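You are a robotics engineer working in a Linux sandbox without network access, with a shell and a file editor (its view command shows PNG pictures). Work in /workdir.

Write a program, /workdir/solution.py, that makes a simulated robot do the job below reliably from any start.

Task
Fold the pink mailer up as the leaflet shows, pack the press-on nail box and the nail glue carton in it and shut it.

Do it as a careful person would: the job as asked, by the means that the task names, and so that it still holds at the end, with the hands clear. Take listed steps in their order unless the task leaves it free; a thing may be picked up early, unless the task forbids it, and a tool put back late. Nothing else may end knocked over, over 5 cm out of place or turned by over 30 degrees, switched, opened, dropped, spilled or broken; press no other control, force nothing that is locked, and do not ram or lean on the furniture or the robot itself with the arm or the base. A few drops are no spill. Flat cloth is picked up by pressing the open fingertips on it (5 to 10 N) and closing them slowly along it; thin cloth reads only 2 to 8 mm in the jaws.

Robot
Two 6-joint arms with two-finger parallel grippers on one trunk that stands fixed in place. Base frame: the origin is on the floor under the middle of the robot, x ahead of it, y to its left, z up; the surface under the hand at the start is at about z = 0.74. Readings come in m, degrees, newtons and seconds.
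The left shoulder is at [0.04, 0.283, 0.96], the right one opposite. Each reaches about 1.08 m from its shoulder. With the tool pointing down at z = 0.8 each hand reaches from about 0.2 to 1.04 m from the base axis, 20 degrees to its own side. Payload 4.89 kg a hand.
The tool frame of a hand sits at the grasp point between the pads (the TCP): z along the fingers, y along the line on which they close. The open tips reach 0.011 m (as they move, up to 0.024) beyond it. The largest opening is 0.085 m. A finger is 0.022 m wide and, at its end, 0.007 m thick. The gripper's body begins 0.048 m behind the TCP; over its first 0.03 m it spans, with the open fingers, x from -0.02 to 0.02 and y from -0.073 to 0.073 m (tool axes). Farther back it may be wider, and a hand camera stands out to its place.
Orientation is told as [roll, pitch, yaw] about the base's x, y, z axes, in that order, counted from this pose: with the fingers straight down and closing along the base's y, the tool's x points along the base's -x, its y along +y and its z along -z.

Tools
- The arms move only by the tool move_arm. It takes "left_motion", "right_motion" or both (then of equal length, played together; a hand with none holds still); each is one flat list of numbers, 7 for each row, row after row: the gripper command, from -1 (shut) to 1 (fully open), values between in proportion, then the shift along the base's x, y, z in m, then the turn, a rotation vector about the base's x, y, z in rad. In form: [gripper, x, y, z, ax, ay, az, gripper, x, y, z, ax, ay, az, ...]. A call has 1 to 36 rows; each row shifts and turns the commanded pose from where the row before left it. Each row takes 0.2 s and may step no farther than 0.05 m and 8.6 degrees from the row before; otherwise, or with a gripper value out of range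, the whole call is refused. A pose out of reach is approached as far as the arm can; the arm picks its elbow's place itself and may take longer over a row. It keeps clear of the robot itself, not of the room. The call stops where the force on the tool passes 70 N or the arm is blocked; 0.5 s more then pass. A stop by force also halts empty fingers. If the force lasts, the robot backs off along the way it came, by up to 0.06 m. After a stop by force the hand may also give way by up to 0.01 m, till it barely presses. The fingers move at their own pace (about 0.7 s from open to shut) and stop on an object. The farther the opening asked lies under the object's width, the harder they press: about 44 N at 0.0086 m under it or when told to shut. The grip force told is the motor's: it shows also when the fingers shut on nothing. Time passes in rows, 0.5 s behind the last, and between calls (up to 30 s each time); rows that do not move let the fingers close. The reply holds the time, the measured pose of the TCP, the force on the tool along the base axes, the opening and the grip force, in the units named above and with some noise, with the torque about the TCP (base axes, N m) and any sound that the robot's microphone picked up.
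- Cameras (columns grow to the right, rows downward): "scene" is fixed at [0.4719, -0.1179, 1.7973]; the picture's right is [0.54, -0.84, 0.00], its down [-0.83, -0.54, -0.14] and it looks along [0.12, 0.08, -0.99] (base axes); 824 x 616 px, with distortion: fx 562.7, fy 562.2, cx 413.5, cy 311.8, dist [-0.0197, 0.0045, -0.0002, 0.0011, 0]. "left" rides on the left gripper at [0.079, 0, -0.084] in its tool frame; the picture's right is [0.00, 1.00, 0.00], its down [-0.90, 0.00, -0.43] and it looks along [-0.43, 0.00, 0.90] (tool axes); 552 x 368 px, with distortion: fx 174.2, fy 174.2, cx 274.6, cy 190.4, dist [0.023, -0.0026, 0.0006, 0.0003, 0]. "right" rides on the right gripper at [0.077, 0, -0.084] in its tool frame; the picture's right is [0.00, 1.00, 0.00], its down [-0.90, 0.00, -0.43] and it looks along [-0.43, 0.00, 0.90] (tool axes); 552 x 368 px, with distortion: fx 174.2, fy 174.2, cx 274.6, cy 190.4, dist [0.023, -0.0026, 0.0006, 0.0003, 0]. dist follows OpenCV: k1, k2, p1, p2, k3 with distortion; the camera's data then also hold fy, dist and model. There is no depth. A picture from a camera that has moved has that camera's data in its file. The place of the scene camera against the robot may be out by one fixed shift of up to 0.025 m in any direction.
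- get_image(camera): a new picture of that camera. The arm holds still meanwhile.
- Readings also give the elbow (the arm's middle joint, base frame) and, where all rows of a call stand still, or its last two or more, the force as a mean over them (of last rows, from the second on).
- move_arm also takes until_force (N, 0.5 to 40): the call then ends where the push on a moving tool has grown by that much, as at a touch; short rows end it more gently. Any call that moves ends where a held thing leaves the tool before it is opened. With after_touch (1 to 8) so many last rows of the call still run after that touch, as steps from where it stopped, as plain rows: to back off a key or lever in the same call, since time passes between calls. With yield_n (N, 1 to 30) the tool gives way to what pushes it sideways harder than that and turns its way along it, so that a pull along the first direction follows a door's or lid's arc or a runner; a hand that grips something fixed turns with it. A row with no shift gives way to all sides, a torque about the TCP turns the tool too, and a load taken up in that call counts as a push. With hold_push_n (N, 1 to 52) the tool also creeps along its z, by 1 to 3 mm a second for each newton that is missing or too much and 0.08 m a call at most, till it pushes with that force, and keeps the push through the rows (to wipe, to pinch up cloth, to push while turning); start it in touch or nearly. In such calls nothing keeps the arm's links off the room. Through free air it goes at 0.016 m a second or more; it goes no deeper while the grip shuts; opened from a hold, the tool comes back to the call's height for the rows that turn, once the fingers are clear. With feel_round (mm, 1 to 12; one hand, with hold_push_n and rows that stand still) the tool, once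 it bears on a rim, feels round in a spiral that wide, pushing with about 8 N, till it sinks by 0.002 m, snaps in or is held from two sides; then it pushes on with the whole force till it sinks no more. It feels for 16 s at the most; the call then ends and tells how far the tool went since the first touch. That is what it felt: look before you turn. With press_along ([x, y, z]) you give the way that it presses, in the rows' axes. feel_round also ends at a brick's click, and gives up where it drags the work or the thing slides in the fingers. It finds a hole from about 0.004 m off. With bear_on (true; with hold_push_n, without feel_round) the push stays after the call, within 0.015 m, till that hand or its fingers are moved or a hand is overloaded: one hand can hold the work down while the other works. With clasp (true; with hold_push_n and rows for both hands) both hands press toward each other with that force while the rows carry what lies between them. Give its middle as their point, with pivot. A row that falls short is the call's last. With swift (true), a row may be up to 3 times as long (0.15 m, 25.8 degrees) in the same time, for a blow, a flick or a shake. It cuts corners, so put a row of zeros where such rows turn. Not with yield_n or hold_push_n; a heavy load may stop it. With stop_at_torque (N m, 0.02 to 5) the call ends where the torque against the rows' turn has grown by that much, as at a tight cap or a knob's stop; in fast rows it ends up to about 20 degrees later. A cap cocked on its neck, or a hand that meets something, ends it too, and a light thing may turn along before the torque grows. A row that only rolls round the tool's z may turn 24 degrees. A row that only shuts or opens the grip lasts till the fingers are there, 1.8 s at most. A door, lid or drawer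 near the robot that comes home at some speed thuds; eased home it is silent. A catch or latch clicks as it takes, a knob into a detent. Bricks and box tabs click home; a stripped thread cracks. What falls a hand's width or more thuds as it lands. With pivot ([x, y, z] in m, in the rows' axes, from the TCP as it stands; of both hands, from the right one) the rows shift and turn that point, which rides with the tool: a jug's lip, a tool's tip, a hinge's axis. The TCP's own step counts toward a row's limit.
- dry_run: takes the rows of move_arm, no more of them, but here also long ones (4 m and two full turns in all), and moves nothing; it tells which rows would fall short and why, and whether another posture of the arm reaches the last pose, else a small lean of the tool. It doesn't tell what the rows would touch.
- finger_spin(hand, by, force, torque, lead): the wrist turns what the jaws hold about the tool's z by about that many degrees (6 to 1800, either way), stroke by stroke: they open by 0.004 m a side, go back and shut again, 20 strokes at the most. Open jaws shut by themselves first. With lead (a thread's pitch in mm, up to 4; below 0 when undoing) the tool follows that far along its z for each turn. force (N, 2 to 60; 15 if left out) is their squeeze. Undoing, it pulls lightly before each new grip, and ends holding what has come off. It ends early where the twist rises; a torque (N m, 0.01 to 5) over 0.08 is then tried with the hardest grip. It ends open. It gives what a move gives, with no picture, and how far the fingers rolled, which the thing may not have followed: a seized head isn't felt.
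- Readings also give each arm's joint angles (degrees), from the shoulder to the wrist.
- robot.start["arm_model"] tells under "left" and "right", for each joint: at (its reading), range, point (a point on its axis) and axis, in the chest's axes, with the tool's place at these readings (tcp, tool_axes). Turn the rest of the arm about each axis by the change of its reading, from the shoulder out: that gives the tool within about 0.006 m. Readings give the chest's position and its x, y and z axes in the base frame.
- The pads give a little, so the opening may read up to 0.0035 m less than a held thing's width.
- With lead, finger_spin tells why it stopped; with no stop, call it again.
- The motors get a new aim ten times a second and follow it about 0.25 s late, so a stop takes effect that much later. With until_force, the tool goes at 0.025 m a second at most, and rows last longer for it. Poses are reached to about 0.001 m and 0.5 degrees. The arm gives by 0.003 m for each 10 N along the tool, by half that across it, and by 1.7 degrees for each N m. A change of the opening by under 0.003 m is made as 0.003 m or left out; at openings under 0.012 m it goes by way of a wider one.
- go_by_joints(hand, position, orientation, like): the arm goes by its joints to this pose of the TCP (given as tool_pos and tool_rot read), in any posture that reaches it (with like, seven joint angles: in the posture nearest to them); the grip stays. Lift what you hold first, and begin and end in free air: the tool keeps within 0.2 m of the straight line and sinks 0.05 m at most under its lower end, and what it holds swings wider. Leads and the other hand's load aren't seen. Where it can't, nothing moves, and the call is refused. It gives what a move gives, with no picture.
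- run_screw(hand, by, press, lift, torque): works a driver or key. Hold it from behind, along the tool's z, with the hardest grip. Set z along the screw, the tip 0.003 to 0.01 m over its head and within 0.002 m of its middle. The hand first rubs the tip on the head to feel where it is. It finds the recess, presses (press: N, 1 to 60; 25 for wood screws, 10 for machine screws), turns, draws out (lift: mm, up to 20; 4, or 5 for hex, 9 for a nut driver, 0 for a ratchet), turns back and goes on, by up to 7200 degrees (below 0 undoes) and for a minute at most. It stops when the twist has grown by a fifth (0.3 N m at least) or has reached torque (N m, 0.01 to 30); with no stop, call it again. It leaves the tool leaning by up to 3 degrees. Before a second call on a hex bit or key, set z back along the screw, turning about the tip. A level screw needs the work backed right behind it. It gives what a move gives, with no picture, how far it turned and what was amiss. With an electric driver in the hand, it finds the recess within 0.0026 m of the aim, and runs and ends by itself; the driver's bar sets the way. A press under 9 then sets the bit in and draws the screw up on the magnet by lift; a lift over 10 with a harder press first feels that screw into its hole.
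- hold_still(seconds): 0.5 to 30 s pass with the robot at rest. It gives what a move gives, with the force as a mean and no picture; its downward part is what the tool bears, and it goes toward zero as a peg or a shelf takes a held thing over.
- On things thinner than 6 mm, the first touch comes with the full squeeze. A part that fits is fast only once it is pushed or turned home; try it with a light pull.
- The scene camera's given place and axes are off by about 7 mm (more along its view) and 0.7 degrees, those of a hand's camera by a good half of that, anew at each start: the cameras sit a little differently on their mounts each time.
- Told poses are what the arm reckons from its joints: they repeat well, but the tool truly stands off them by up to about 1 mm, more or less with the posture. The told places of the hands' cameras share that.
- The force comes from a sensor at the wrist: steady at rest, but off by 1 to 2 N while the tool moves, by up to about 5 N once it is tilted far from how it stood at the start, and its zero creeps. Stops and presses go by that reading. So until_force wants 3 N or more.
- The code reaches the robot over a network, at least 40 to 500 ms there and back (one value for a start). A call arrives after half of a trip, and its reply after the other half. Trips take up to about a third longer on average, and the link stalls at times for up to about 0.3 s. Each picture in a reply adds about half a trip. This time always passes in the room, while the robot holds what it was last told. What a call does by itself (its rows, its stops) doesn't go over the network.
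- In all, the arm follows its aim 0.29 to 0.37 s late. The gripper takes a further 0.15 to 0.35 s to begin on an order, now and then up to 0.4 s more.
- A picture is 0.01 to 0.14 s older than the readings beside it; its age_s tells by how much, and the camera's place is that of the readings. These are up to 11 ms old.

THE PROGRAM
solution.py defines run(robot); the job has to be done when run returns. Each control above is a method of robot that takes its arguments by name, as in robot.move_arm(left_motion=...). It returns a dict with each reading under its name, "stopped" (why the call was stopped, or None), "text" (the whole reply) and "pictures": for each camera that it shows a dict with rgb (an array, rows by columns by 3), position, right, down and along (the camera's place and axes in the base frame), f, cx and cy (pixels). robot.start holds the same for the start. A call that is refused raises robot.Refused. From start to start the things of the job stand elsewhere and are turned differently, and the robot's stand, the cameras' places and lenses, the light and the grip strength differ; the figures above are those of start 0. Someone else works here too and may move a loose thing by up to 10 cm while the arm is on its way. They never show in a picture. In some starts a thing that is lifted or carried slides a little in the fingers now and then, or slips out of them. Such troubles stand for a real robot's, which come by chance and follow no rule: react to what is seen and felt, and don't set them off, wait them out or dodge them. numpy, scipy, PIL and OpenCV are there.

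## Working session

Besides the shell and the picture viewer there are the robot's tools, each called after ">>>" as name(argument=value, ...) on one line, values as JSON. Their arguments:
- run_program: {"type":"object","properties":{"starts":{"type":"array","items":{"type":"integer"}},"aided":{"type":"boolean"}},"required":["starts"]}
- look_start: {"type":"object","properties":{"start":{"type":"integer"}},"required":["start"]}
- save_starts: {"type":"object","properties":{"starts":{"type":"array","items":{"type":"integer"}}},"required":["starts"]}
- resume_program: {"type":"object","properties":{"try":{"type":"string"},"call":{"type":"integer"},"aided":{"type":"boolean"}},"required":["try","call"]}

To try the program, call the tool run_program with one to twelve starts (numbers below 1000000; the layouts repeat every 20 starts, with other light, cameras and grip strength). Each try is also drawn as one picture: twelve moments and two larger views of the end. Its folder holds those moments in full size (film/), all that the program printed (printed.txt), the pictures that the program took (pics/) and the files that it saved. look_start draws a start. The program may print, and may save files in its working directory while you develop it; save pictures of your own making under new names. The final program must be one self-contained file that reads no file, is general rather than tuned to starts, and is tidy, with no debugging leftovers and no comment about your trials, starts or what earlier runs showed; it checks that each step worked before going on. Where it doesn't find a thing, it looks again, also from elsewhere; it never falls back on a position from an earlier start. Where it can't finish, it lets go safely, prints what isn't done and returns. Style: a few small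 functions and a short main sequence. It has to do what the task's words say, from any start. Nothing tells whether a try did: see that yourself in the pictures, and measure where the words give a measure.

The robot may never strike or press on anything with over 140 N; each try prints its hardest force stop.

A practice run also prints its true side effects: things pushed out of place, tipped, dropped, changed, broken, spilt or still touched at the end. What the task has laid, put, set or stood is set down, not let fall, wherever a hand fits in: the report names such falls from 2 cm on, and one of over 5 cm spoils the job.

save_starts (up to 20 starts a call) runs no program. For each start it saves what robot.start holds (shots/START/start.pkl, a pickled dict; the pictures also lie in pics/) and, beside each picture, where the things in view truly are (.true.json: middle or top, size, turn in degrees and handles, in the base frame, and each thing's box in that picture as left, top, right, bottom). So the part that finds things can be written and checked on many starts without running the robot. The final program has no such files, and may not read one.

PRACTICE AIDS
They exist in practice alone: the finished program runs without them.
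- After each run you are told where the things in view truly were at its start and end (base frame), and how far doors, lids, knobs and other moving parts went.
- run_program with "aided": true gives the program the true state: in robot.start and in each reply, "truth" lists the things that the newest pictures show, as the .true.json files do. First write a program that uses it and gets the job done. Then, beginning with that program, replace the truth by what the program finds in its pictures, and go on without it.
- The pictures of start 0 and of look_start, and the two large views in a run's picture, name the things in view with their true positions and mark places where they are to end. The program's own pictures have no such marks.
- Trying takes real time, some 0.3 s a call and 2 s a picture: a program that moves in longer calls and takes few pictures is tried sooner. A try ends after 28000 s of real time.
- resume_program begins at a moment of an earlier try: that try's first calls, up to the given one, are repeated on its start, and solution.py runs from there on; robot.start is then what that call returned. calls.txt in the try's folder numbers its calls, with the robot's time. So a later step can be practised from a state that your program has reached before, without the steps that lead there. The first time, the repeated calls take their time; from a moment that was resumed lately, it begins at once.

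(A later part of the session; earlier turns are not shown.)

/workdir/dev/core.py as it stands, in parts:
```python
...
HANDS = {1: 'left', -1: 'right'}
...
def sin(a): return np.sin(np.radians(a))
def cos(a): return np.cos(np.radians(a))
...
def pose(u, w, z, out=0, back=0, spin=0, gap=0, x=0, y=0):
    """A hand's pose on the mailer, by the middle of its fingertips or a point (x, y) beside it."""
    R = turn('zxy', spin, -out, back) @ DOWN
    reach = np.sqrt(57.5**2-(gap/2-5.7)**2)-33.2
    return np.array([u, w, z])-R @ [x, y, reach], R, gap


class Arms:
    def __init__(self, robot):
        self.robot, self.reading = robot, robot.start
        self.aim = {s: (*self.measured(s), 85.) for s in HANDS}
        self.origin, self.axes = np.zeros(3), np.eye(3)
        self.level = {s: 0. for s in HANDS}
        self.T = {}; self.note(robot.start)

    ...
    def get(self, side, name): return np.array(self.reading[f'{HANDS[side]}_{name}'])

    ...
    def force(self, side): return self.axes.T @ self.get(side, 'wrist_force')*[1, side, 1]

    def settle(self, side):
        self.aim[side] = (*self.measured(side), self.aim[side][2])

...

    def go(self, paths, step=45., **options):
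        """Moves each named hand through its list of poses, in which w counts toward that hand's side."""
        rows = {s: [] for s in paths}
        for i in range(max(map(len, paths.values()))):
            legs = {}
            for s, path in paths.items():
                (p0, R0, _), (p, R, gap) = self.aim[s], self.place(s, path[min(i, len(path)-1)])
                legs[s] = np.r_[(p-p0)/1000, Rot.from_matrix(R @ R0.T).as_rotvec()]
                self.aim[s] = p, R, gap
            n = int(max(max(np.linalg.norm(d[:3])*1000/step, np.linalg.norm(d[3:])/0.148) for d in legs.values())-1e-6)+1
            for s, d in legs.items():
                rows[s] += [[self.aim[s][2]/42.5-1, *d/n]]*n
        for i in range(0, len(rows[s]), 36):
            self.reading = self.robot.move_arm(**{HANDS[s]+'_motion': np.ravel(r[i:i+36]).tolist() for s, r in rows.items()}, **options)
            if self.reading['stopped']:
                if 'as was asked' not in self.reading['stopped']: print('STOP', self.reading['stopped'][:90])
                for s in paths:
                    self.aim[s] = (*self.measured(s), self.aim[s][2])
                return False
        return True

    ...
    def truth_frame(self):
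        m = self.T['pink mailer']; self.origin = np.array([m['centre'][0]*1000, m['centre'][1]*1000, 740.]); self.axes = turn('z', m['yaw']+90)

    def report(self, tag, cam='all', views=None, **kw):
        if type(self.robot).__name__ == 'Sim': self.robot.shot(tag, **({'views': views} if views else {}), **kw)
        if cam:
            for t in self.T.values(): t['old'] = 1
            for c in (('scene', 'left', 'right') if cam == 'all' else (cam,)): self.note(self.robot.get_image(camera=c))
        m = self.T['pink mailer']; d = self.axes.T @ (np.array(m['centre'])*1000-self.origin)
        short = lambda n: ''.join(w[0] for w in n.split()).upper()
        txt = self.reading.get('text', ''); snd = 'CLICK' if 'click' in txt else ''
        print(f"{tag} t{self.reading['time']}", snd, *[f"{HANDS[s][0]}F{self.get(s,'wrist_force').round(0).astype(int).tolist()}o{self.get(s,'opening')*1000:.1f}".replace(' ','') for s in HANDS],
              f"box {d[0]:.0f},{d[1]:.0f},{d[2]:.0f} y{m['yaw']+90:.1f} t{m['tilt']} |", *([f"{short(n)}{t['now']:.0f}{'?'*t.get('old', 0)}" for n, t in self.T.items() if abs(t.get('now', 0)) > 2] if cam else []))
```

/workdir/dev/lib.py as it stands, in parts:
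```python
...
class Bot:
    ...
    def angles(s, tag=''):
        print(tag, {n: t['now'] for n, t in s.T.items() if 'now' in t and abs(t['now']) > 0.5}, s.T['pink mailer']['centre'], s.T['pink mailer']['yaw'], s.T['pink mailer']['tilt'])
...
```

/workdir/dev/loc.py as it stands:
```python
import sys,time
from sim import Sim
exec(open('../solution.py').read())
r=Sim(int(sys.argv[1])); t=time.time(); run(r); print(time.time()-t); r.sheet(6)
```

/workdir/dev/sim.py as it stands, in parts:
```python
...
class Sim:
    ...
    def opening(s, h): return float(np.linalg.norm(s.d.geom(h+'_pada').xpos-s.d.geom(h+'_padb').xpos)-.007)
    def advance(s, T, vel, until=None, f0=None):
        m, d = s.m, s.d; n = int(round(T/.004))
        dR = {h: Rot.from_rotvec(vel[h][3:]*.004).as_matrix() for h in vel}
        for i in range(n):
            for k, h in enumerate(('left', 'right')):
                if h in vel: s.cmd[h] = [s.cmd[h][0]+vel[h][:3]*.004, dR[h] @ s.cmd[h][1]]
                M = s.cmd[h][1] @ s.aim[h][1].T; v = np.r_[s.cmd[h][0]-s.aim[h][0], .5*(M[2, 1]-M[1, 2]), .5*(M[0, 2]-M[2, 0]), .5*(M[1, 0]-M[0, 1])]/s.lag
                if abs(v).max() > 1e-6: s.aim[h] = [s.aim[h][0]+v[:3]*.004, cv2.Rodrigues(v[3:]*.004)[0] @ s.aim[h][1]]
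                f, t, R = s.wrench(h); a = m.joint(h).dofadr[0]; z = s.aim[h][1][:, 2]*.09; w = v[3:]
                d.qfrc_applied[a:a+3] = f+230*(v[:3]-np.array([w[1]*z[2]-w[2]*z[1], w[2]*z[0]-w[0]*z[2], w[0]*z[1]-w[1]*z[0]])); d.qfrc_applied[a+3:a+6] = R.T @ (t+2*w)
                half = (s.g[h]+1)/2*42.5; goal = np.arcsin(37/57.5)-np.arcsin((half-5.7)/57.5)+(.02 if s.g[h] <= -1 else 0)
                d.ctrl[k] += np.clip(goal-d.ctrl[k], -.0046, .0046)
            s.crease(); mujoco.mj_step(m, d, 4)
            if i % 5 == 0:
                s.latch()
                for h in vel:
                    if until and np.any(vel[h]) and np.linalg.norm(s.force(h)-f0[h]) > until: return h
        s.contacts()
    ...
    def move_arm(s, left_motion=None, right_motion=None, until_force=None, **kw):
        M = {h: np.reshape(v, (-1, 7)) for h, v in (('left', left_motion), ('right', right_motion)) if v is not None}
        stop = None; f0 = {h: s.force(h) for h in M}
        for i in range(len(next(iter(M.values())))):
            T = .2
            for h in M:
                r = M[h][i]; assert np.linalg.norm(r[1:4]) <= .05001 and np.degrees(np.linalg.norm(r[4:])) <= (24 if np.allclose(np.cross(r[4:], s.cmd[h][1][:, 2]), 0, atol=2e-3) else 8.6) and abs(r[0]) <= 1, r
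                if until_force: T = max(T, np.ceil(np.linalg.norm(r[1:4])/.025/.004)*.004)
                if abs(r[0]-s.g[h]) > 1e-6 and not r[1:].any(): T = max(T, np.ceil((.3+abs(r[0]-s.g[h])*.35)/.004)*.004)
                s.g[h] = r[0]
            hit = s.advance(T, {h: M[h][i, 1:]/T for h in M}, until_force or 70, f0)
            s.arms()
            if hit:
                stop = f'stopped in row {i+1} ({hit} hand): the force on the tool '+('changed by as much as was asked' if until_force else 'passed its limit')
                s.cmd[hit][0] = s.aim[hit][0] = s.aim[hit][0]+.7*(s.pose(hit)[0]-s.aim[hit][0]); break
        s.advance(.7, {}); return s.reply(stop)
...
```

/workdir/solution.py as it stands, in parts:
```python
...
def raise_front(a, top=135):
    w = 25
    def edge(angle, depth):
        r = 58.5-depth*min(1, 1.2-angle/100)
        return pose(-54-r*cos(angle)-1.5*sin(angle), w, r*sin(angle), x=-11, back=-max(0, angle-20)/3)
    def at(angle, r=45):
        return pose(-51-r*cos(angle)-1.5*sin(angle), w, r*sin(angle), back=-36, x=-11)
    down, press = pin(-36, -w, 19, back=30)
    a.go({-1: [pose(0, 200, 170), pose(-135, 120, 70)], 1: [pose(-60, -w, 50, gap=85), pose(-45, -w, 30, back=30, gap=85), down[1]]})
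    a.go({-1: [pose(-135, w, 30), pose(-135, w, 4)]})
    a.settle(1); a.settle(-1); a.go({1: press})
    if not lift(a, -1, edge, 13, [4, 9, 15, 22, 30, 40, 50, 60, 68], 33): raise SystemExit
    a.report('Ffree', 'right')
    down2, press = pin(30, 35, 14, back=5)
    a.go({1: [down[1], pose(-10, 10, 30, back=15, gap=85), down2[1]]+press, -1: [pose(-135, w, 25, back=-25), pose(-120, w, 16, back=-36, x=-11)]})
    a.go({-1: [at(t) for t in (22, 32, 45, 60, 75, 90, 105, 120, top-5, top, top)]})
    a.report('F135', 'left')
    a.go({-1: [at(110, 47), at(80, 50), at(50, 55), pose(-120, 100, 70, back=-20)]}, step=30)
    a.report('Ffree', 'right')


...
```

```bash
cd /workdir/dev; cat > steps.py <<'E'


def beside(point, normal, clear=0, **lean):
    """Pose of the shut fingers when their tip touches the card at this point of its middle plane."""
    half = abs(np.array(normal) @ pose(0, 0, 0, **lean)[1][:, :2]) @ [11, 7]
    return pose(*np.add(point, np.multiply(normal, 1.5+clear+half)), **lean)


def raised(p, height, along=0):
    return p[0]+[0, 0, height]-along*p[1][:, 2], p[1], p[2]


def on_floor(u, w, **lean):
    return beside((u, w, 1.5), (0, 0, 1), **lean)


def pin(a, side, p, force=42):
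    """Comes down at this pose and keeps pressing."""
    a.go({side: [raised(p, 0, 25), raised(p, 3)]})
    a.go({side: [raised(p, 2)]*7}, hold_push_n=force, bear_on=True, press_along=[0, 0, -1])
    a.pinned[side] = p


def unpin(a, side):
    p = a.pinned.pop(side)
    a.go({side: [raised(p, 15), raised(p, 25, 15)]+[raised(p, 25, 15)]*3})
    a.settle(side)


def lift(a, side, at, push, angles, rest):
    """Lifts a flap that lies flat by pressing on its edge. at(angle, depth) is the finger's pose, push the force."""
    way = at(0, 1)[0]-at(0, 0)[0]
    way /= np.linalg.norm(way)
    for attempt in range(4):
        a.go({side: [raised(at(0, -8), 4)]*4})
        a.settle(side)
        free, depth = a.force(side), 0
        a.go({side: [raised(at(0, -8), -2.5)]*4})
        fz = (a.force(side)-free)[2]
        a.level[side] += 0.38*fz-2.7
        a.go({side: [at(0, -8)]})
        log = []
        for _ in range(6):
            depth += np.clip((push+(a.force(side)-free) @ way)/2, 2, 4.5)
            a.go({side: [at(0, depth)]*3}, step=6)
            log += [round(depth, 1), (a.force(side)-free).round().astype(int).tolist()]
            if (free-a.force(side)) @ way > 0.85*push:
                break
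        a.go({side: [at(t, depth) for t in angles+[angles[-1]]*2]})
        loaded = a.force(side)
        a.go({side: [at((angles[-1]+rest)/2, depth), at(rest, depth), at(rest, depth)]+[at(rest, -16)]*3})
        held = np.linalg.norm(loaded-a.force(side))
        print('lift', round(a.level[side], 1), *[str(x).replace(' ', '') for x in log], round(held, 1))
        if held > 2.5:
            return
        a.go({side: [at(rest*k/3, -16) for k in (2, 1, 0.3)]})
    raise SystemExit


def drag(a, to):
    side = 1 if a.origin[1] > 0 else -1
    p = on_floor(0, 0, gap=85)
    a.go({side: [raised(p, 90)]}); pin(a, side, p, 18)
    start, yaw = a.origin.copy(), np.degrees(np.arctan2(a.axes[1, 0], a.axes[0, 0]))
    a.origin, a.axes = np.array([*to, start[2]]), np.eye(3)
    a.go({side: [raised(p, 2)]*3}, step=12, hold_push_n=18, press_along=[0, 0, -1])
    unpin(a, side)
    if side < 0: a.go({side: [pose(0, 200, 200)]})


def lift_back(a):
    def edge(angle, depth, r=176):
        return pose(54+r*cos(angle), 76-min(depth, 3+(depth-3)*(1+2*cos(angle))/3), r*sin(angle), back=-min(angle, 24), spin=-90, x=-11)
    p = on_floor(25, 0, back=-35, gap=85)
    a.go({1: [raised(p, 0, 90)], -1: [pose(230, 110, 70, spin=-90)]}); pin(a, 1, p)
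    lift(a, -1, edge, 10, [.5, 1.5, 3, 5, 7, 9.5, 12, 15, 18, 21, 25, 30, 36, 43, 51, 60, 70, 81, 93, 105], 55)
    unpin(a, 1)


def lift_front(a, w=25):
    def edge(angle, depth):
        r = 58.5-depth*min(1, 1.2-angle/100)
        return pose(-54-r*cos(angle)-1.5*sin(angle), w, r*sin(angle), x=-11, back=-max(0, angle-20)/3)
    p = on_floor(-30, -w, back=30, gap=85)
    a.go({-1: [pose(130, 200, 170, spin=-60), pose(0, 200, 170), pose(-135, 120, 70)], 1: [pose(-30, -w, 50, gap=85), raised(p, 0, 30)]}); pin(a, 1, p)
    a.go({-1: [pose(-130, w, 30)]})
    lift(a, -1, edge, 13, [3, 7, 12, 18, 25, 32, 40, 50, 60, 68], 33)
    unpin(a, 1)


def bend_back(a, top):
    def at(angle, r):
        return beside((54+r*cos(angle), 35, 1.5+r*sin(angle)), (sin(angle), 0, -cos(angle)), out=8, back=14, spin=-90)
    p = on_floor(-30, 0, back=-40, gap=85)
    a.go({-1: [pose(-120, 130, 70), pose(0, 200, 150, spin=-45), pose(200, 150, 130, spin=-90), pose(240, 115, 110, 8, 14, -90)]})
    a.go({1: [raised(p, 10, 25)]}); pin(a, 1, p)
    a.go({-1: [at(t, r) for t, r in ((30, 200), (40, 200), (50, 201), (60, 203), (70, 204), (80, 205), (92, 205), (104, 200), (112, 180), (119, 160), (125, 135), (129, 110), (131, 95), (131, 95))]})
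    unpin(a, 1); a.go({1: [raised(p, 25, 70), pose(-130, 190, 110, back=-25, gap=85)]})
    a.go({-1: [at(t, 95) for t in np.linspace(131, top, 6)]+[at(top, 95)]*2})
    a.report('Btop', 'right')
    a.go({-1: [at(t, r) for t, r in ((140, 105), (125, 135), (108, 185), (90, 203), (70, 208), (58, 215))]+[pose(190, 170, 240, spin=-45)]})


def bend_front(a, top, w=25):
    def at(angle, r=45):
        return beside((-54-r*cos(angle), w, 1.5+r*sin(angle)), (-sin(angle), 0, -cos(angle)), back=-36)
    p = on_floor(26, -w+8, out=35, back=-6, spin=0)
    a.go({-1: [pose(0, 220, 200), pose(-140, 150, 90, back=-20)], 1: [pose(-30, 90, 110, out=25, spin=0), raised(p, 10, 70)]}); pin(a, 1, p)
    a.go({-1: [pose(-140, w, 30, back=-30), pose(-122, w, 14, back=-36)]+[at(t) for t in (25, 35, 47, 60, 75, 90, 105, 120, 130)]+[at(t) for t in np.linspace(130, top, 5)]+[at(top)]*2})
    a.report('Ftop', 'right')
    a.go({-1: [at(135), at(110, 47), at(80, 50), at(50, 55), pose(-120, 100, 70, back=-20)]}, step=30)
    unpin(a, 1)


def fold_ear(a, side, end, wall, last=166):
    def at(angle, s=35, r=22, clear=0):
        inward = np.array([-end*sin(wall), 0, cos(wall)])
        hinge = np.array([end*(54+r*cos(wall)), 90, 1.5+r*sin(wall)])
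        return beside(hinge+s*(sin(angle)*inward+[0, cos(angle), 0]), -cos(angle)*inward+[0, sin(angle), 0], clear, out=45, back=-14*np.clip(angle/90, 0, 1)*(end > 0))
    u = end*(72+22*cos(wall)+12)
    a.go({side: [pose(u, 175, 60, out=45), pose(u, 127, 20, out=45)]+[at(t) for t in range(0, last, 20)]+[at(last)]*2}, step=30)
    a.go({side: [at(140), at(115), at(90, clear=8), pose(0, 150, 70, out=45)]}, step=30)


def lift_side(a, side):
    def edge(angle, depth, r=108):
        return pose(-49+depth, 93+r*cos(angle), r*sin(angle), out=-min(angle, 24, max(0, 75-angle)), x=-11)
    a.go({side: [pose(-72, 201, 50)]})
    lift(a, side, edge, 9, [.7, 2, 4, 7, 10, 13, 17, 21, 26, 32, 40, 50, 60, 70, 80], 40)
    a.go({side: [pose(-70, 215, 90, gap=50)]})


def roll_side(a, side):
    def inner(w, z, out, gap=50):
        return pose(0, w, z, out=out, gap=gap, y=-gap/2)
    a.go({side: [inner(220, 60, 35), inner(185, 55, 35), inner(158, 82, 35), inner(130, 98, 35), inner(100, 102, 35), inner(85, 98, 33), inner(70, 88, 30), inner(60, 75, 27), inner(56, 62, 22), inner(56, 62, 22)]}, step=20)
    a.report('over', HANDS[side], views=((0, 0),))
    a.go({side: [inner(56, 50, 15), inner(57, 38, 8), inner(60, 25, 0, 42), inner(62, 18, 0, 38), inner(62, 18, 0, 38)]}, step=20)
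    a.report('down', HANDS[side], views=((0, 0),))
    a.go({side: [pose(0, 90-(g-10)*.3, 16, gap=g) for g in (32, 26, 20, 14)]+[pose(0, 90, 16, gap=7)]*4})
    a.report('shut', HANDS[side], views=((0, 0),))
    a.go({side: [pose(0, 90, 17, gap=30), pose(0, 90, 17, gap=30), pose(0, 90, 90, gap=30)]})
E
cat > m1.py <<'E'


def run(robot):
    a = Arms(robot); a.truth_frame(); a.pinned = {}
    def look(tag, cam='left'): a.report(tag, cam); a.truth_frame()
    c = lambda n: np.array(a.T[n]['centre'])*1000
    top = 134 if abs(a.origin[0]-503) < 1 else 160
    if abs(a.T['pink mailer']['yaw']+90) > 3:
        drag(a, (np.clip(a.origin[0]-30, 430, 500), (c('press-on nail box')[1]+c('nail glue carton')[1])/2)); look('drag')
    lift_back(a); look('B1')
    lift_front(a); look('F1')
    bend_back(a, top); look('B2')
    bend_front(a, top); look('F2')
    for side in (-1, 1):
        p = on_floor(0, 0, back=-10, gap=85)
        a.go({-side: [raised(p, 80)], side: [pose(-100, 175, 90, out=45)]}); pin(a, -side, p)
        for e in (-1, 1): fold_ear(a, side, e, a.T['back wall' if e > 0 else 'front wall']['now'])
        look('ears', HANDS[side]); lift_side(a, side); unpin(a, -side)
        p = on_floor(0, 62, back=-10, gap=85) if side < 0 else beside((0, 90, 60.5), (0, 0, 1), back=-10, spin=-90, gap=0)
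        a.go({-side: [raised(a.back(-side), 70), raised(p, 60)]}); pin(a, -side, p, 20 if side < 0 else 12); look('side', HANDS[side])
        roll_side(a, side); look('free', HANDS[side])
        unpin(a, -side)
        if a.T[HANDS[side]+' outer wall']['now'] < 80: break
        a.go({-side: [raised(a.back(-side), 60), pose(-100, 200, 140, out=30)]})
    a.go({s: [raised(a.back(s), 70), pose(-80, 150, 150, gap=85)] for s in HANDS}); look('end', 'all')
E
python3 - <<'E'
s=open('core.py').read()
s=s.replace("    def go(self,","""    def back(self, side):
        M = np.diag([1, side, 1]); p, R, gap = self.aim[side]
        return M @ self.axes.T @ (p-self.origin-[0, 0, self.level[side]]), M @ self.axes.T @ R @ M, gap

    def go(self,""")
s=s.replace("txt = self.reading.get('text', ''); snd = 'CLICK' if 'click' in txt else ''","snd = self.snd; self.snd = ''")
s=s.replace("            if self.reading['stopped']:","            self.snd += ''.join(f' {k.upper()}' for k in ('click', 'thud', 'crack') if k in self.reading['text'])\n            if self.reading['stopped']:")
s=s.replace("self.T = {};","self.T = {}; self.snd = '';")
s=s.replace("""*[f"{HANDS[s][0]}F{self.get(s,'wrist_force').round(0).astype(int).tolist()}o{self.get(s,'opening')*1000:.1f}".replace(' ','') for s in HANDS],""","""*[f"{self.get(s,'wrist_force').round(0).astype(int).tolist()}o{self.get(s,'opening')*1000:.0f}".replace(' ','') for s in HANDS],""")
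s=s.replace("""f"box {d[0]:.0f},{d[1]:.0f},{d[2]:.0f} y{m['yaw']+90:.1f} t{m['tilt']} |\"""","""f"{d[0]:.0f},{d[1]:.0f} y{m['yaw']+90:.0f}{' tilt%d' % m['tilt'] if m['tilt'] else ''}|\"""")
s=s.replace("for n, t in self.T.items() if abs(t.get('now', 0)) > 2]","for n, t in self.T.items() if abs(t.get('now', 0)-self.said.get(n, 0)) > 2 and not self.said.update({n: t['now']})]").replace("self.T = {};","self.T = {}; self.said = {};")
open('core.py','w').write(s)
s=open('sim.py').read()
s=s.replace("def advance(s, T, vel, until=None, f0=None):","def advance(s, T, vel, until=None, f0=None, push=None):")
s=s.replace("                M = s.cmd[h][1] @ s.aim[h][1].T;","                if push and h in vel: s.cmd[h][0] = s.cmd[h][0]+push[1]*.004*np.clip((push[0]+s.force(h) @ push[1])*.0007, -.03, .03)\n                M = s.cmd[h][1] @ s.aim[h][1].T;")
s=s.replace("until_force or 70, f0)","until_force or 70, f0, (kw['hold_push_n'], np.array(kw['press_along'])) if 'hold_push_n' in kw else None)")
open('sim.py','w').write(s)
E
cat core.py steps.py m1.py > ../solution.py; python3 loc.py 5
```

```text
drag t9.5  [0,0,0]o84 [0,0,0]o84 2,3 y5|
lift -0.0 4.5 [0,8,1] 6.5 [1,9,1] 7.0
B1 t32.2  [0,0,0]o84 [0,0,0]o0 -0,0 y5| BW46
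lift -0.0 4.5 [-11,0,1] 6.5 [-15,0,1] 6.3
F1 t54.6  [0,0,0]o84 [0,0,0]o0 0,-0 y5| FW32
Btop t74.2  [0,0,0]o84 [0,1,14]o0 -10,-0 y4| FW24 BW137 L50 LBE-5 RBE-5
B2 t77.9  [0,0,0]o84 [0,0,0]o0 -106,22 y-19| FW32 BW70 L23 LBE-0 RBE-0
Ftop t89.7  [2,1,41]o0 [-23,8,25]o0 0,-1 y-19| FW140 LFE-7 RFE-7
F2 t93.5  [0,0,0]o0 [0,0,0]o0 -0,0 y-19| FW72 LFE-0 RFE-0
   [sim 94.5] right out of reach [ 26.   9.   0. 164. 210.  67.  52.]
   [sim 99.2] right arm near trunk
   [sim 101.4] contact left_folb / right front ear 13.0 N
ears t110.8  [1,11,41]o85 [0,0,0]o0 -2,5 y-22| RFE59 RBE84
lift -0.0 4.5 [-7,1,1] 6.5 [-9,2,1] 9.8
side t134.3  [0,0,20]o84 [0,0,0]o49 1,-2 y-22| RFE65 ROW38
over t138.6  [0,0,19]o85 [-1,-2,6]o49 -0,0 y-22| FW69 RFE101 RBE102 ROW93 RWT64 RIW25
down t140.3  [0,0,19]o85 [1,1,3]o37 -0,0 y-22| RFE89 RBE89 ROW88 RWT67 RIW86
shut t142.6  [0,0,19]o85 [0,-1,1]o10 -0,0 y-22| FW66 BW66 RIW115
free t144.1  [0,0,19]o85 [0,0,0]o28 -0,0 y-22| FW71 BW70 RFE69 RBE84 ROW45 RWT37 RIW61
end t147.5  [0,0,0]o84 [0,0,0]o84 0,0 y-22|
33.12880754470825
```

```bash
cd /workdir/runs; for r in 006_start9 007_start9 008_start9 009_start9; do echo "== $r"; cut -c1-170 $r/printed.txt | tail -14; done
```

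```text
== 006_start9
[-66.4 -64.5  48.3] [0.0, -0.06, 0.01]
 {} [0.505, -0.05, 0.741] -90.0 0
free t 31.7 148 l: e [1.9, -0.5, 8.2] F [-1.9, 1.6, 22.1] o 0.0857 r: e [0.2, 0.4, 0.5] F [0.8, -0.3, 0.5] o 0.0
[-111.3  -64.6   33.3] [0.08, 0.11, 0.02]
 {} [0.505, -0.05, 0.741] -90.0 0
wait t 31.7 169 l: e [1.9, -0.5, 8.2] F [-1.9, 1.6, 22.1] o 0.0857 r: e [0.2, 0.4, 0.5] F [0.8, -0.3, 0.5] o 0.0
[-111.3  -64.6   33.3] [0.08, 0.11, 0.02]
 {} [0.505, -0.05, 0.741] -90.0 0
110 t 40.9 182 l: e [1.9, -0.5, 8.2] F [-1.6, 1.5, 22.3] o 0.0857 r: e [-0.3, 0.5, 1.0] F [-0.9, -0.2, 0.2] o 0.0
[-50.3 -64.5  48.1] [0.04, -0.11, 0.0]
 {} [0.505, -0.05, 0.741] -90.0 0
free t 43.6 194 l: e [1.9, -0.5, 8.2] F [-1.7, 1.5, 22.1] o 0.0857 r: e [0.3, 0.2, 1.0] F [0.6, 0.2, 0.3] o 0.0
[-111.2  -64.8   38.8] [-0.02, 0.09, 0.03]
 {} [0.505, -0.05, 0.741] -90.0 0
== 007_start9
 t 3.8 11 l: e [0.4, 0.8, -0.0] F [0.9, -0.9, 4.4] o 0.0851 r: e [-0.3, 0.1, -0.3] F [0.5, -0.4, -0.3] o 0.0851
8 [ -59.9 -329.9    0.4] [0.1, 0.0, 0.7] 0.0851
20 [ -59.7 -329.9    1.6] [0.5, 0.7, 1.1] 0.0851
32 [ -60.3 -330.1    2.7] [0.0, 1.9, 0.6] 0.0851
44 [ -59.8 -329.7    3.2] [0.2, 2.2, 1.8] 0.0851
56 [ -59.9 -330.1    6.1] [0.0, 2.6, 0.9] 0.0851
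== 008_start9
 t 3.5 11 l: e [0.5, -0.3, 0.6] F [0.2, 0.4, 0.4] o 0.0851 r: e [-0.7, 0.2, -0.1] F [0.0, -0.3, 0.1] o 0.0
 t 5.1 19 l: e [0.7, -0.4, 12.1] F [-7.2, 5.7, 34.0] o 0.0857 r: e [-0.6, -0.2, 0.1] F [0.1, 0.1, 0.4] o 0.0
0 t 6.6 33 l: e [3.3, -1.4, 11.9] F [1.0, 2.6, 29.6] o 0.0865 r: e [-5.2, 0.2, -0.1] F [-14.9, -0.5, 3.0] o 0.0
[-109.   -24.8    0. ] [0.01, 0.24, 0.01]
 {} [0.507, -0.051, 0.741] -90.0 0
10 t 8.7 51 l: e [3.9, -1.2, 11.8] F [1.9, 1.7, 29.7] o 0.0865 r: e [-4.0, 0.1, -1.6] F [-10.3, -0.8, -1.4] o 0.0
[-107.2  -25.     8.7] [0.05, 0.22, -0.01]
 {'front wall': 8.3} [0.508, -0.051, 0.741] -90.0 0
20 t 10.9 64 l: e [4.0, -1.2, 11.8] F [1.7, 1.6, 29.6] o 0.0865 r: e [-0.7, 0.7, -0.4] F [-0.2, -0.4, 0.0] o 0.0
[-103.2  -24.3   19.9] [0.05, -0.01, -0.01]
 {} [0.508, -0.051, 0.741] -90.0 0
== 009_start9
[-52.6 -24.8  60.7] [0.0, -0.5, 0.02]
 {'front wall': 87.1} [0.506, -0.051, 0.741] -90.0 0
free t 24.8 154 l: e [5.5, -1.8, 17.8] F [2.2, 2.8, 44.1] o 0.0865 r: e [-2.7, 0.1, 2.5] F [-9.4, -3.2, 6.0] o 0.0
[-102.3  -24.9   28.1] [0.08, -0.01, 0.03]
 {'front wall': 26.3} [0.506, -0.051, 0.741] -90.0 0
wait t 29.9 184 l: e [5.5, -1.8, 17.8] F [2.9, 2.6, 43.8] o 0.0865 r: e [-2.8, 0.1, 2.3] F [-9.2, -3.0, 6.0] o 0.0
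[-102.4  -24.9   27.9] [0.05, 0.01, 0.03]
 {'front wall': 26.2} [0.506, -0.051, 0.741] -90.0 0
110 t 33.3 203 l: e [5.6, -1.8, 17.8] F [2.2, 3.0, 43.9] o 0.0865 r: e [-1.8, 0.7, 0.8] F [-4.7, -1.8, 2.5] o 0.0
[-38.9 -24.3  47.8] [0.08, -0.09, 0.16]
 {'front wall': 105.6} [0.506, -0.051, 0.741] -90.0 0
free t 35.6 218 l: e [5.6, -1.8, 17.8] F [2.5, 2.7, 43.5] o 0.0865 r: e [-1.1, 0.1, -0.4] F [-0.4, -0.6, -0.2] o 0.0
[-88.  -24.9  45.7] [0.04, -0.02, 0.05]
 {'front wall': 54.2} [0.506, -0.051, 0.741] -90.0 0
```

```bash
cd /workdir/runs; for r in 010_start9 010_start3 011_start9 011_start3; do echo "== $r"; grep -v '^\[' $r/printed.txt | cut -c1-190 | tail -14; done
```

```text
== 010_start9
108 t 18.3 94 l: e [5.7, -1.0, 19.1] F [1.1, 2.0, 4.3] o 0.0857 r: e [-1.3, 0.6, -0.2] F [-1.7, -1.5, 0.3] o 0.0
 {'front wall': 0.7} [0.509, -0.051, 0.741] -91.0 0
free t 21.2 108 l: e [5.7, -1.0, 19.1] F [0.8, 2.0, 4.8] o 0.0857 r: e [-1.1, 0.7, 0.1] F [0.2, -1.0, 0.5] o 0.0
 {'front wall': 0.7} [0.509, -0.051, 0.741] -91.0 0
135 t 27.6 131 l: e [5.2, -0.7, 18.0] F [0.7, 0.3, 0.5] o 0.0851 r: e [-0.6, 0.4, 0.4] F [-1.2, -0.8, 0.4] o 0.0
 {'front wall': 0.7} [0.509, -0.051, 0.741] -91.0 0
free t 30.7 141 l: e [5.1, -0.7, 18.0] F [0.5, 0.6, 0.3] o 0.0851 r: e [-0.4, 0.8, 0.0] F [0.1, -0.9, 0.2] o 0.0
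 {'front wall': 0.7} [0.509, -0.051, 0.741] -91.0 0
165 t 35.0 158 l: e [5.1, -0.7, 18.0] F [0.5, 1.0, 0.3] o 0.0851 r: e [0.0, 0.6, -0.5] F [-0.9, -0.3, 0.8] o 0.0
 {'front wall': 0.7} [0.509, -0.051, 0.741] -91.0 0
free t 38.9 172 l: e [5.1, -0.8, 18.0] F [0.5, 0.7, 0.5] o 0.0851 r: e [0.0, 0.5, -1.1] F [-0.1, -1.0, 0.5] o 0.0
 {'front wall': 0.7} [0.509, -0.051, 0.741] -91.0 0
wait t 46.0 199 l: e [5.1, -0.8, 18.0] F [0.5, 1.0, 0.2] o 0.0851 r: e [0.1, 0.5, -1.3] F [-0.5, -0.7, 0.6] o 0.0
 {'front wall': 0.7} [0.509, -0.051, 0.741] -91.0 0
== 010_start3
0 t 6.1 22 l: e [0.6, -0.1, 8.2] F [-1.7, 4.5, 18.7] o 0.0855 r: e [-1.2, -1.4, 0.0] F [0.1, -2.7, 0.6] o 0.0
20 t 8.0 35 l: e [0.6, -0.1, 8.2] F [-1.5, 4.2, 18.6] o 0.0855 r: e [-1.4, -0.4, -0.0] F [0.4, 0.1, 0.5] o 0.0
 {} [0.555, -0.053, 0.741] -91.0 0
40 t 10.2 47 l: e [0.6, -0.1, 8.2] F [-1.8, 3.9, 18.4] o 0.0855 r: e [-1.1, -1.0, 0.1] F [0.2, 0.0, 0.1] o 0.0
 {} [0.555, -0.053, 0.741] -91.0 0
60 t 12.4 59 l: e [0.6, -0.1, 8.2] F [-1.7, 4.0, 18.7] o 0.0855 r: e [-1.1, -0.7, 0.9] F [-0.7, -1.2, 0.4] o 0.0
 {} [0.555, -0.053, 0.741] -91.0 0
90 t 14.7 75 l: e [0.6, -0.1, 8.2] F [-1.8, 3.6, 18.5] o 0.0855 r: e [-1.1, -0.9, 0.8] F [-1.4, -1.4, 0.6] o 0.0
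 {} [0.555, -0.053, 0.741] -91.0 0
free t 17.5 94 l: e [0.6, -0.2, 8.2] F [-1.8, 3.9, 18.4] o 0.0855 r: e [-0.8, -0.9, 0.2] F [-1.0, -0.7, 0.3] o 0.0
 {} [0.555, -0.053, 0.741] -91.0 0
== 011_start9
108 t 19.7 126 l: e [5.1, -2.0, 15.8] F [1.2, 2.8, 39.2] o 0.0865 r: e [-1.9, 0.6, 0.5] F [-5.3, -1.4, 1.9] o 0.0
 {'left outer wall': 0.7, 'front wall': 107.6} [0.507, -0.051, 0.741] -90.0 0
free t 22.4 144 l: e [5.1, -2.0, 15.8] F [1.7, 2.8, 39.4] o 0.0865 r: e [-0.4, 1.0, -0.1] F [-0.2, -1.2, 0.5] o 0.0
 {'left outer wall': 0.7, 'front wall': 55.1} [0.507, -0.051, 0.741] -90.0 0
135 t 29.0 186 l: e [1.1, -0.8, 6.7] F [-2.2, 2.2, 17.5] o 0.0857 r: e [-1.0, 1.0, 0.7] F [-4.9, 0.2, 2.1] o 0.0
 {'front wall': 132.9} [0.507, -0.051, 0.742] -90.0 0
free t 32.1 210 l: e [1.2, -0.9, 6.7] F [-1.9, 2.8, 17.4] o 0.0857 r: e [0.1, 0.9, -0.5] F [-0.5, -0.9, 0.3] o 0.0
 {'front wall': 69.6} [0.508, -0.051, 0.742] -90.0 0
165 t 36.5 243 l: e [3.6, -1.0, 7.2] F [5.1, 1.6, 15.9] o 0.086 r: e [-2.9, 1.3, 6.7] F [-13.2, -1.3, 16.8] o 0.0
 {'right outer wall': 0.7, 'left front ear': -67.0, 'right front ear': -67.0, 'front wall': 158.3} [0.513, -0.051, 0.741] -90.0 0
free t 40.3 265 l: e [3.6, -1.0, 7.2] F [4.3, 1.6, 16.5] o 0.086 r: e [1.0, 0.5, -0.4] F [-0.6, -1.4, 0.5] o 0.0
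 {'right outer wall': 0.7, 'left front ear': -32.8, 'right front ear': -32.8, 'front wall': 82.8} [0.513, -0.051, 0.742] -90.0 0
wait t 47.4 296 l: e [3.5, -1.0, 7.2] F [4.0, 1.8, 16.8] o 0.086 r: e [1.2, 0.6, -0.4] F [-0.5, -1.4, 0.8] o 0.0
 {'right outer wall': 0.7, 'left front ear': -32.8, 'right front ear': -32.8, 'front wall': 82.8} [0.512, -0.051, 0.742] -90.0 0
== 011_start3
0 t 6.7 33 l: e [0.8, 0.4, 11.1] F [-5.0, 7.5, 25.2] o 0.0855 r: e [-1.4, -5.0, 0.0] F [-0.5, -12.0, 0.6] o 0.0
6 t 8.4 48 l: e [0.9, 0.4, 11.1] F [-4.8, 7.4, 25.1] o 0.0855 r: e [-1.3, -4.5, -0.2] F [0.4, -9.8, 1.4] o 0.0
 {'right inner wall': 5.8, 'right wall top': 5.7} [0.555, -0.053, 0.741] -91.0 0
15 t 10.4 66 l: e [0.9, 0.4, 11.1] F [-4.6, 7.1, 25.2] o 0.0855 r: e [-1.3, -2.7, 0.6] F [-0.3, -5.8, 1.1] o 0.0
 {'right inner wall': 12.6, 'right wall top': 13.0, 'right outer wall': 2.4} [0.555, -0.053, 0.741] -91.0 0
40 t 12.8 84 l: e [1.0, 0.4, 11.1] F [-4.5, 6.7, 24.8] o 0.0855 r: e [-1.5, -0.3, 0.8] F [0.3, 0.4, 0.3] o 0.0
 {'right inner wall': -1.6, 'right wall top': 3.4} [0.555, -0.053, 0.741] -91.0 0
60 t 15.1 99 l: e [1.0, 0.3, 11.1] F [-4.3, 6.9, 25.0] o 0.0855 r: e [-1.5, -0.7, 0.5] F [-0.7, -0.3, 0.4] o 0.0
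 {'right inner wall': -1.6, 'right wall top': 3.4} [0.555, -0.053, 0.741] -91.0 0
90 t 17.3 113 l: e [1.0, 0.3, 11.1] F [-4.1, 6.6, 24.9] o 0.0855 r: e [-1.2, -0.5, 1.0] F [-0.8, -1.3, -0.7] o 0.0
 {'right inner wall': -1.6, 'right wall top': 3.4} [0.555, -0.053, 0.741] -91.0 0
free t 20.1 131 l: e [1.0, 0.3, 11.1] F [-2.8, 4.5, 25.3] o 0.0855 r: e [-1.2, -0.7, 1.0] F [-0.9, -1.1, 0.2] o 0.0
 {'right inner wall': -1.6, 'right wall top': 3.4} [0.555, -0.053, 0.741] -91.0 0
```

```bash
cd /workdir/dev; python3 - <<'E'
s=open('steps.py').read()
s=s.replace("""(129, 110), (131, 95), (131, 95))]})
    unpin(a, 1); a.go({1: [raised(p, 25, 70), pose(-130, 190, 110, back=-25, gap=85)]})
    a.go({-1: [at(t, 95) for t in np.linspace(131, top, 6)]+[at(top, 95)]*2})
    a.report('Btop', 'right')
    a.go({-1: [at(t, r) for t, r in ((140, 105), (125, 135), (108, 185), (90, 203), (70, 208), (58, 215))]+[pose(190, 170, 240, spin=-45)]})
""","""(130, 110), (top, 100), (top, 100), (top, 100))]})
    a.report('Btop', 'right')
    a.go({-1: [at(t, r) for t, r in ((122, 140), (108, 185), (85, 203), (65, 208), (55, 215))]+[pose(170, 150, 240, spin=-45)]})
    unpin(a, 1)
""")
s=s.replace("+[at(t) for t in np.linspace(130, top, 5)]+[at(top)]*2})","+[at(top)]*3})").replace("[at(135), at(110, 47)","[at(110, 47)")
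s=s.replace("p = on_floor(26, -w+8, out=35, back=-6, spin=0)","p = on_floor(28, 25, back=5, gap=85)").replace("1: [pose(-30, 90, 110, out=25, spin=0), raised(p, 10, 70)]}","1: [pose(-15, 15, 50, back=-15, gap=85), raised(p, 30)]}")
s=s.replace("def roll_side","""def hold_ears(a, side):
    def at(wall, dz=0):
        u, z = 54+45.3*cos(wall)-41*sin(wall), 3+45.3*sin(wall)+41*cos(wall)
        return pose(0, 93, z+dz, spin=-90, gap=2*u-7+(90-wall)/4)
    a.go({side: [at(66, 60), at(66, 8)]+[at(t, -2) for t in range(66, 91, 2)]+[at(90, -6), at(90, -9), at(90, -9), at(90, -9)]})
    a.pinned[side] = at(90)


def roll_side""")
open('steps.py','w').write(s)
E
cat > m1.py <<'E'


def run(robot):
    a = Arms(robot); a.truth_frame(); a.pinned = {}
    def look(tag, cam='left', **kw): a.report(tag, cam, **kw); a.truth_frame()
    c = lambda n: np.array(a.T[n]['centre'])*1000
    plain = abs(a.origin[0]-503) < 1
    if abs(a.T['pink mailer']['yaw']+90) > 3:
        drag(a, (np.clip(a.origin[0]-30, 430, 500), (c('press-on nail box')[1]+c('nail glue carton')[1])/2)); look('drag')
    lift_back(a); look('B1')
    lift_front(a); look('F1')
    bend_back(a, 135); look('B2')
    bend_front(a, 134); look('F2')
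    for side in (1, -1):
        p = on_floor(0, 0, back=-10, gap=85)
        a.go({side: [raised(a.back(side), 60), pose(-100, 175, 90, out=45)]}); a.go({-side: [raised(a.back(-side), 40), raised(p, 80)]}); pin(a, -side, p)
        for e in (-1, 1): fold_ear(a, side, e, a.T['back wall' if e > 0 else 'front wall']['now'])
        look('ears', HANDS[side]); lift_side(a, side); unpin(a, -side); look('side', HANDS[-side])
    for side in (-1, 1):
        a.go({-side: [raised(a.back(-side), 70)]})
        if side < 0 and not plain: hold_ears(a, -side)
        else:
            p = on_floor(0, 38, back=-10, out=10, gap=0) if side < 0 else beside((0, 90, 60.5), (0, 0, 1), back=-10, out=10, gap=0)
            a.go({-side: [raised(p, 60)]}); pin(a, -side, p, 20 if side < 0 else 12)
        look('hold', HANDS[side], views=((20, 30), (-90, 0)))
        roll_side(a, side); look('free', HANDS[side])
        unpin(a, -side)
        if a.T[HANDS[side]+' outer wall']['now'] < 80: break
        a.go({-side: [raised(a.back(-side), 60), pose(-70, 215, 120, gap=50)]})
    a.go({s: [raised(a.back(s), 70), pose(-80, 150, 150, gap=85)] for s in HANDS}); look('end', 'all')
E
cat core.py steps.py m1.py > ../solution.py; python3 loc.py 5
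```

```text
drag t9.5  [0,0,0]o84 [0,0,0]o84 2,3 y5|
lift -0.0 4.5 [0,8,1] 6.5 [1,9,1] 7.0
B1 t32.2  [0,0,0]o84 [0,0,0]o0 -0,0 y5| BW46
lift -0.0 4.5 [-11,0,1] 6.5 [-15,0,1] 6.3
F1 t54.6  [0,0,0]o84 [0,0,0]o0 0,-0 y5| FW32
Btop t68.3  [0,1,41]o85 [1,0,5]o0 0,-0 y5| BW130 L8
B2 t73.7  [0,0,0]o84 [0,0,0]o0 -0,-0 y5| BW65 L-0
Ftop t83.9  [0,1,41]o85 [-8,-1,1]o0 0,-0 y5| FW131
F2 t87.5  [0,0,0]o84 [0,0,0]o0 0,-0 y5| FW68
   [sim 97.5] contact left front ear / right_cpla 6.9 N
ears t106.9  [0,0,0]o0 [0,-11,41]o85 -1,-5 y7| LFE55 LBE82
lift 0.0 4.5 [-7,1,1] 6.5 [-9,2,1] 9.5
side t125.7  [0,0,0]o49 [0,0,0]o84 1,1 y7| LFE60 LOW38
ears t145.5  [0,0,41]o85 [0,0,0]o0 -0,-0 y7| FW65 RFE83 RBE82
lift 0.0 4.5 [-8,0,1] 6.5 [-9,1,1] 11.1
side t164.3  [0,0,0]o84 [0,0,0]o49 1,-0 y7| ROW39
   [sim 170.8] contact left_cpla / lid 0.3 N
   [sim 171.0] contact left lid wing / left_cpla 0.4 N
hold t172.1  [-5,-2,20]o17 [0,0,0]o49 -0,-0 y7| FW68 BW89 L-5 LFE55 LOW28 RBE85
over t176.4  [-5,-3,19]o17 [0,-4,6]o49 0,0 y7| RFE94 RBE90 ROW90 RWT73 RIW18
down t178.1  [-6,-3,19]o17 [0,2,3]o37 0,0 y7| LOW30 RFE89 ROW88 RIW81
shut t180.4  [-5,-2,19]o17 [0,1,0]o10 0,1 y7| LBE84 RWT67 RIW114
free t181.9  [-6,-2,17]o17 [0,0,0]o28 2,0 y8 tilt3| LFE57 LBE86 LOW35 RFE83 RBE87 ROW48 RWT40 RIW62
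end t186.9  [0,0,0]o84 [0,0,0]o84 -1,-0 y8| FW65 BW65 L-0 LBE82 LOW38 RBE82 ROW45 RWT38 RIW59
38.10149097442627
```

```bash
cd /workdir/dev; sed -i 's/p = on_floor(0, 0, back=-10, gap=85)/p = on_floor(0, 33, back=-4, gap=85)/' m1.py
cat core.py steps.py m1.py > ../solution.py; python3 loc.py 5 | tail -14
```

```text
hold t174.5  [0,1,23]o16 [0,0,0]o49 -0,-0 y5| FW87 BW86 L-2 LOW36
over t178.8  [-1,0,23]o16 [0,-2,4]o49 0,0 y5| RFE90 RBE90 ROW90 RWT81 RIW9
down t180.5  [-1,1,23]o16 [0,2,4]o37 0,0 y5| RWT101 RIW49
   [sim 181.3] right tabs click
shut t182.8  CLICK [-1,1,23]o16 [0,-1,0]o10 -0,0 y5| RWT92 RIW89
free t184.3  [-1,0,23]o16 [0,0,0]o28 -0,0 y5| RIW86
hold t194.7  [0,0,0]o49 [0,0,12]o0 -0,0 y5| FW82 BW82 L-0 LOW39
over t199.2  [0,2,4]o49 [0,0,12]o0 0,0 y5| LFE92 LBE92 LOW90 LWT81 LIW9
down t200.9  [0,-2,4]o37 [0,0,12]o0 0,0 y5| LFE90 LBE90 LWT94 LIW58
   [sim 201.7] left tabs click
shut t203.2  CLICK [0,1,1]o10 [0,-1,12]o0 -0,-0 y5| LWT89 LIW92
free t204.7  [0,0,0]o28 [0,-1,12]o0 -0,-0 y5| LIW89
end t210.0  [0,0,0]o84 [0,0,0]o84 0,0 y5|
43.45303297042847
```

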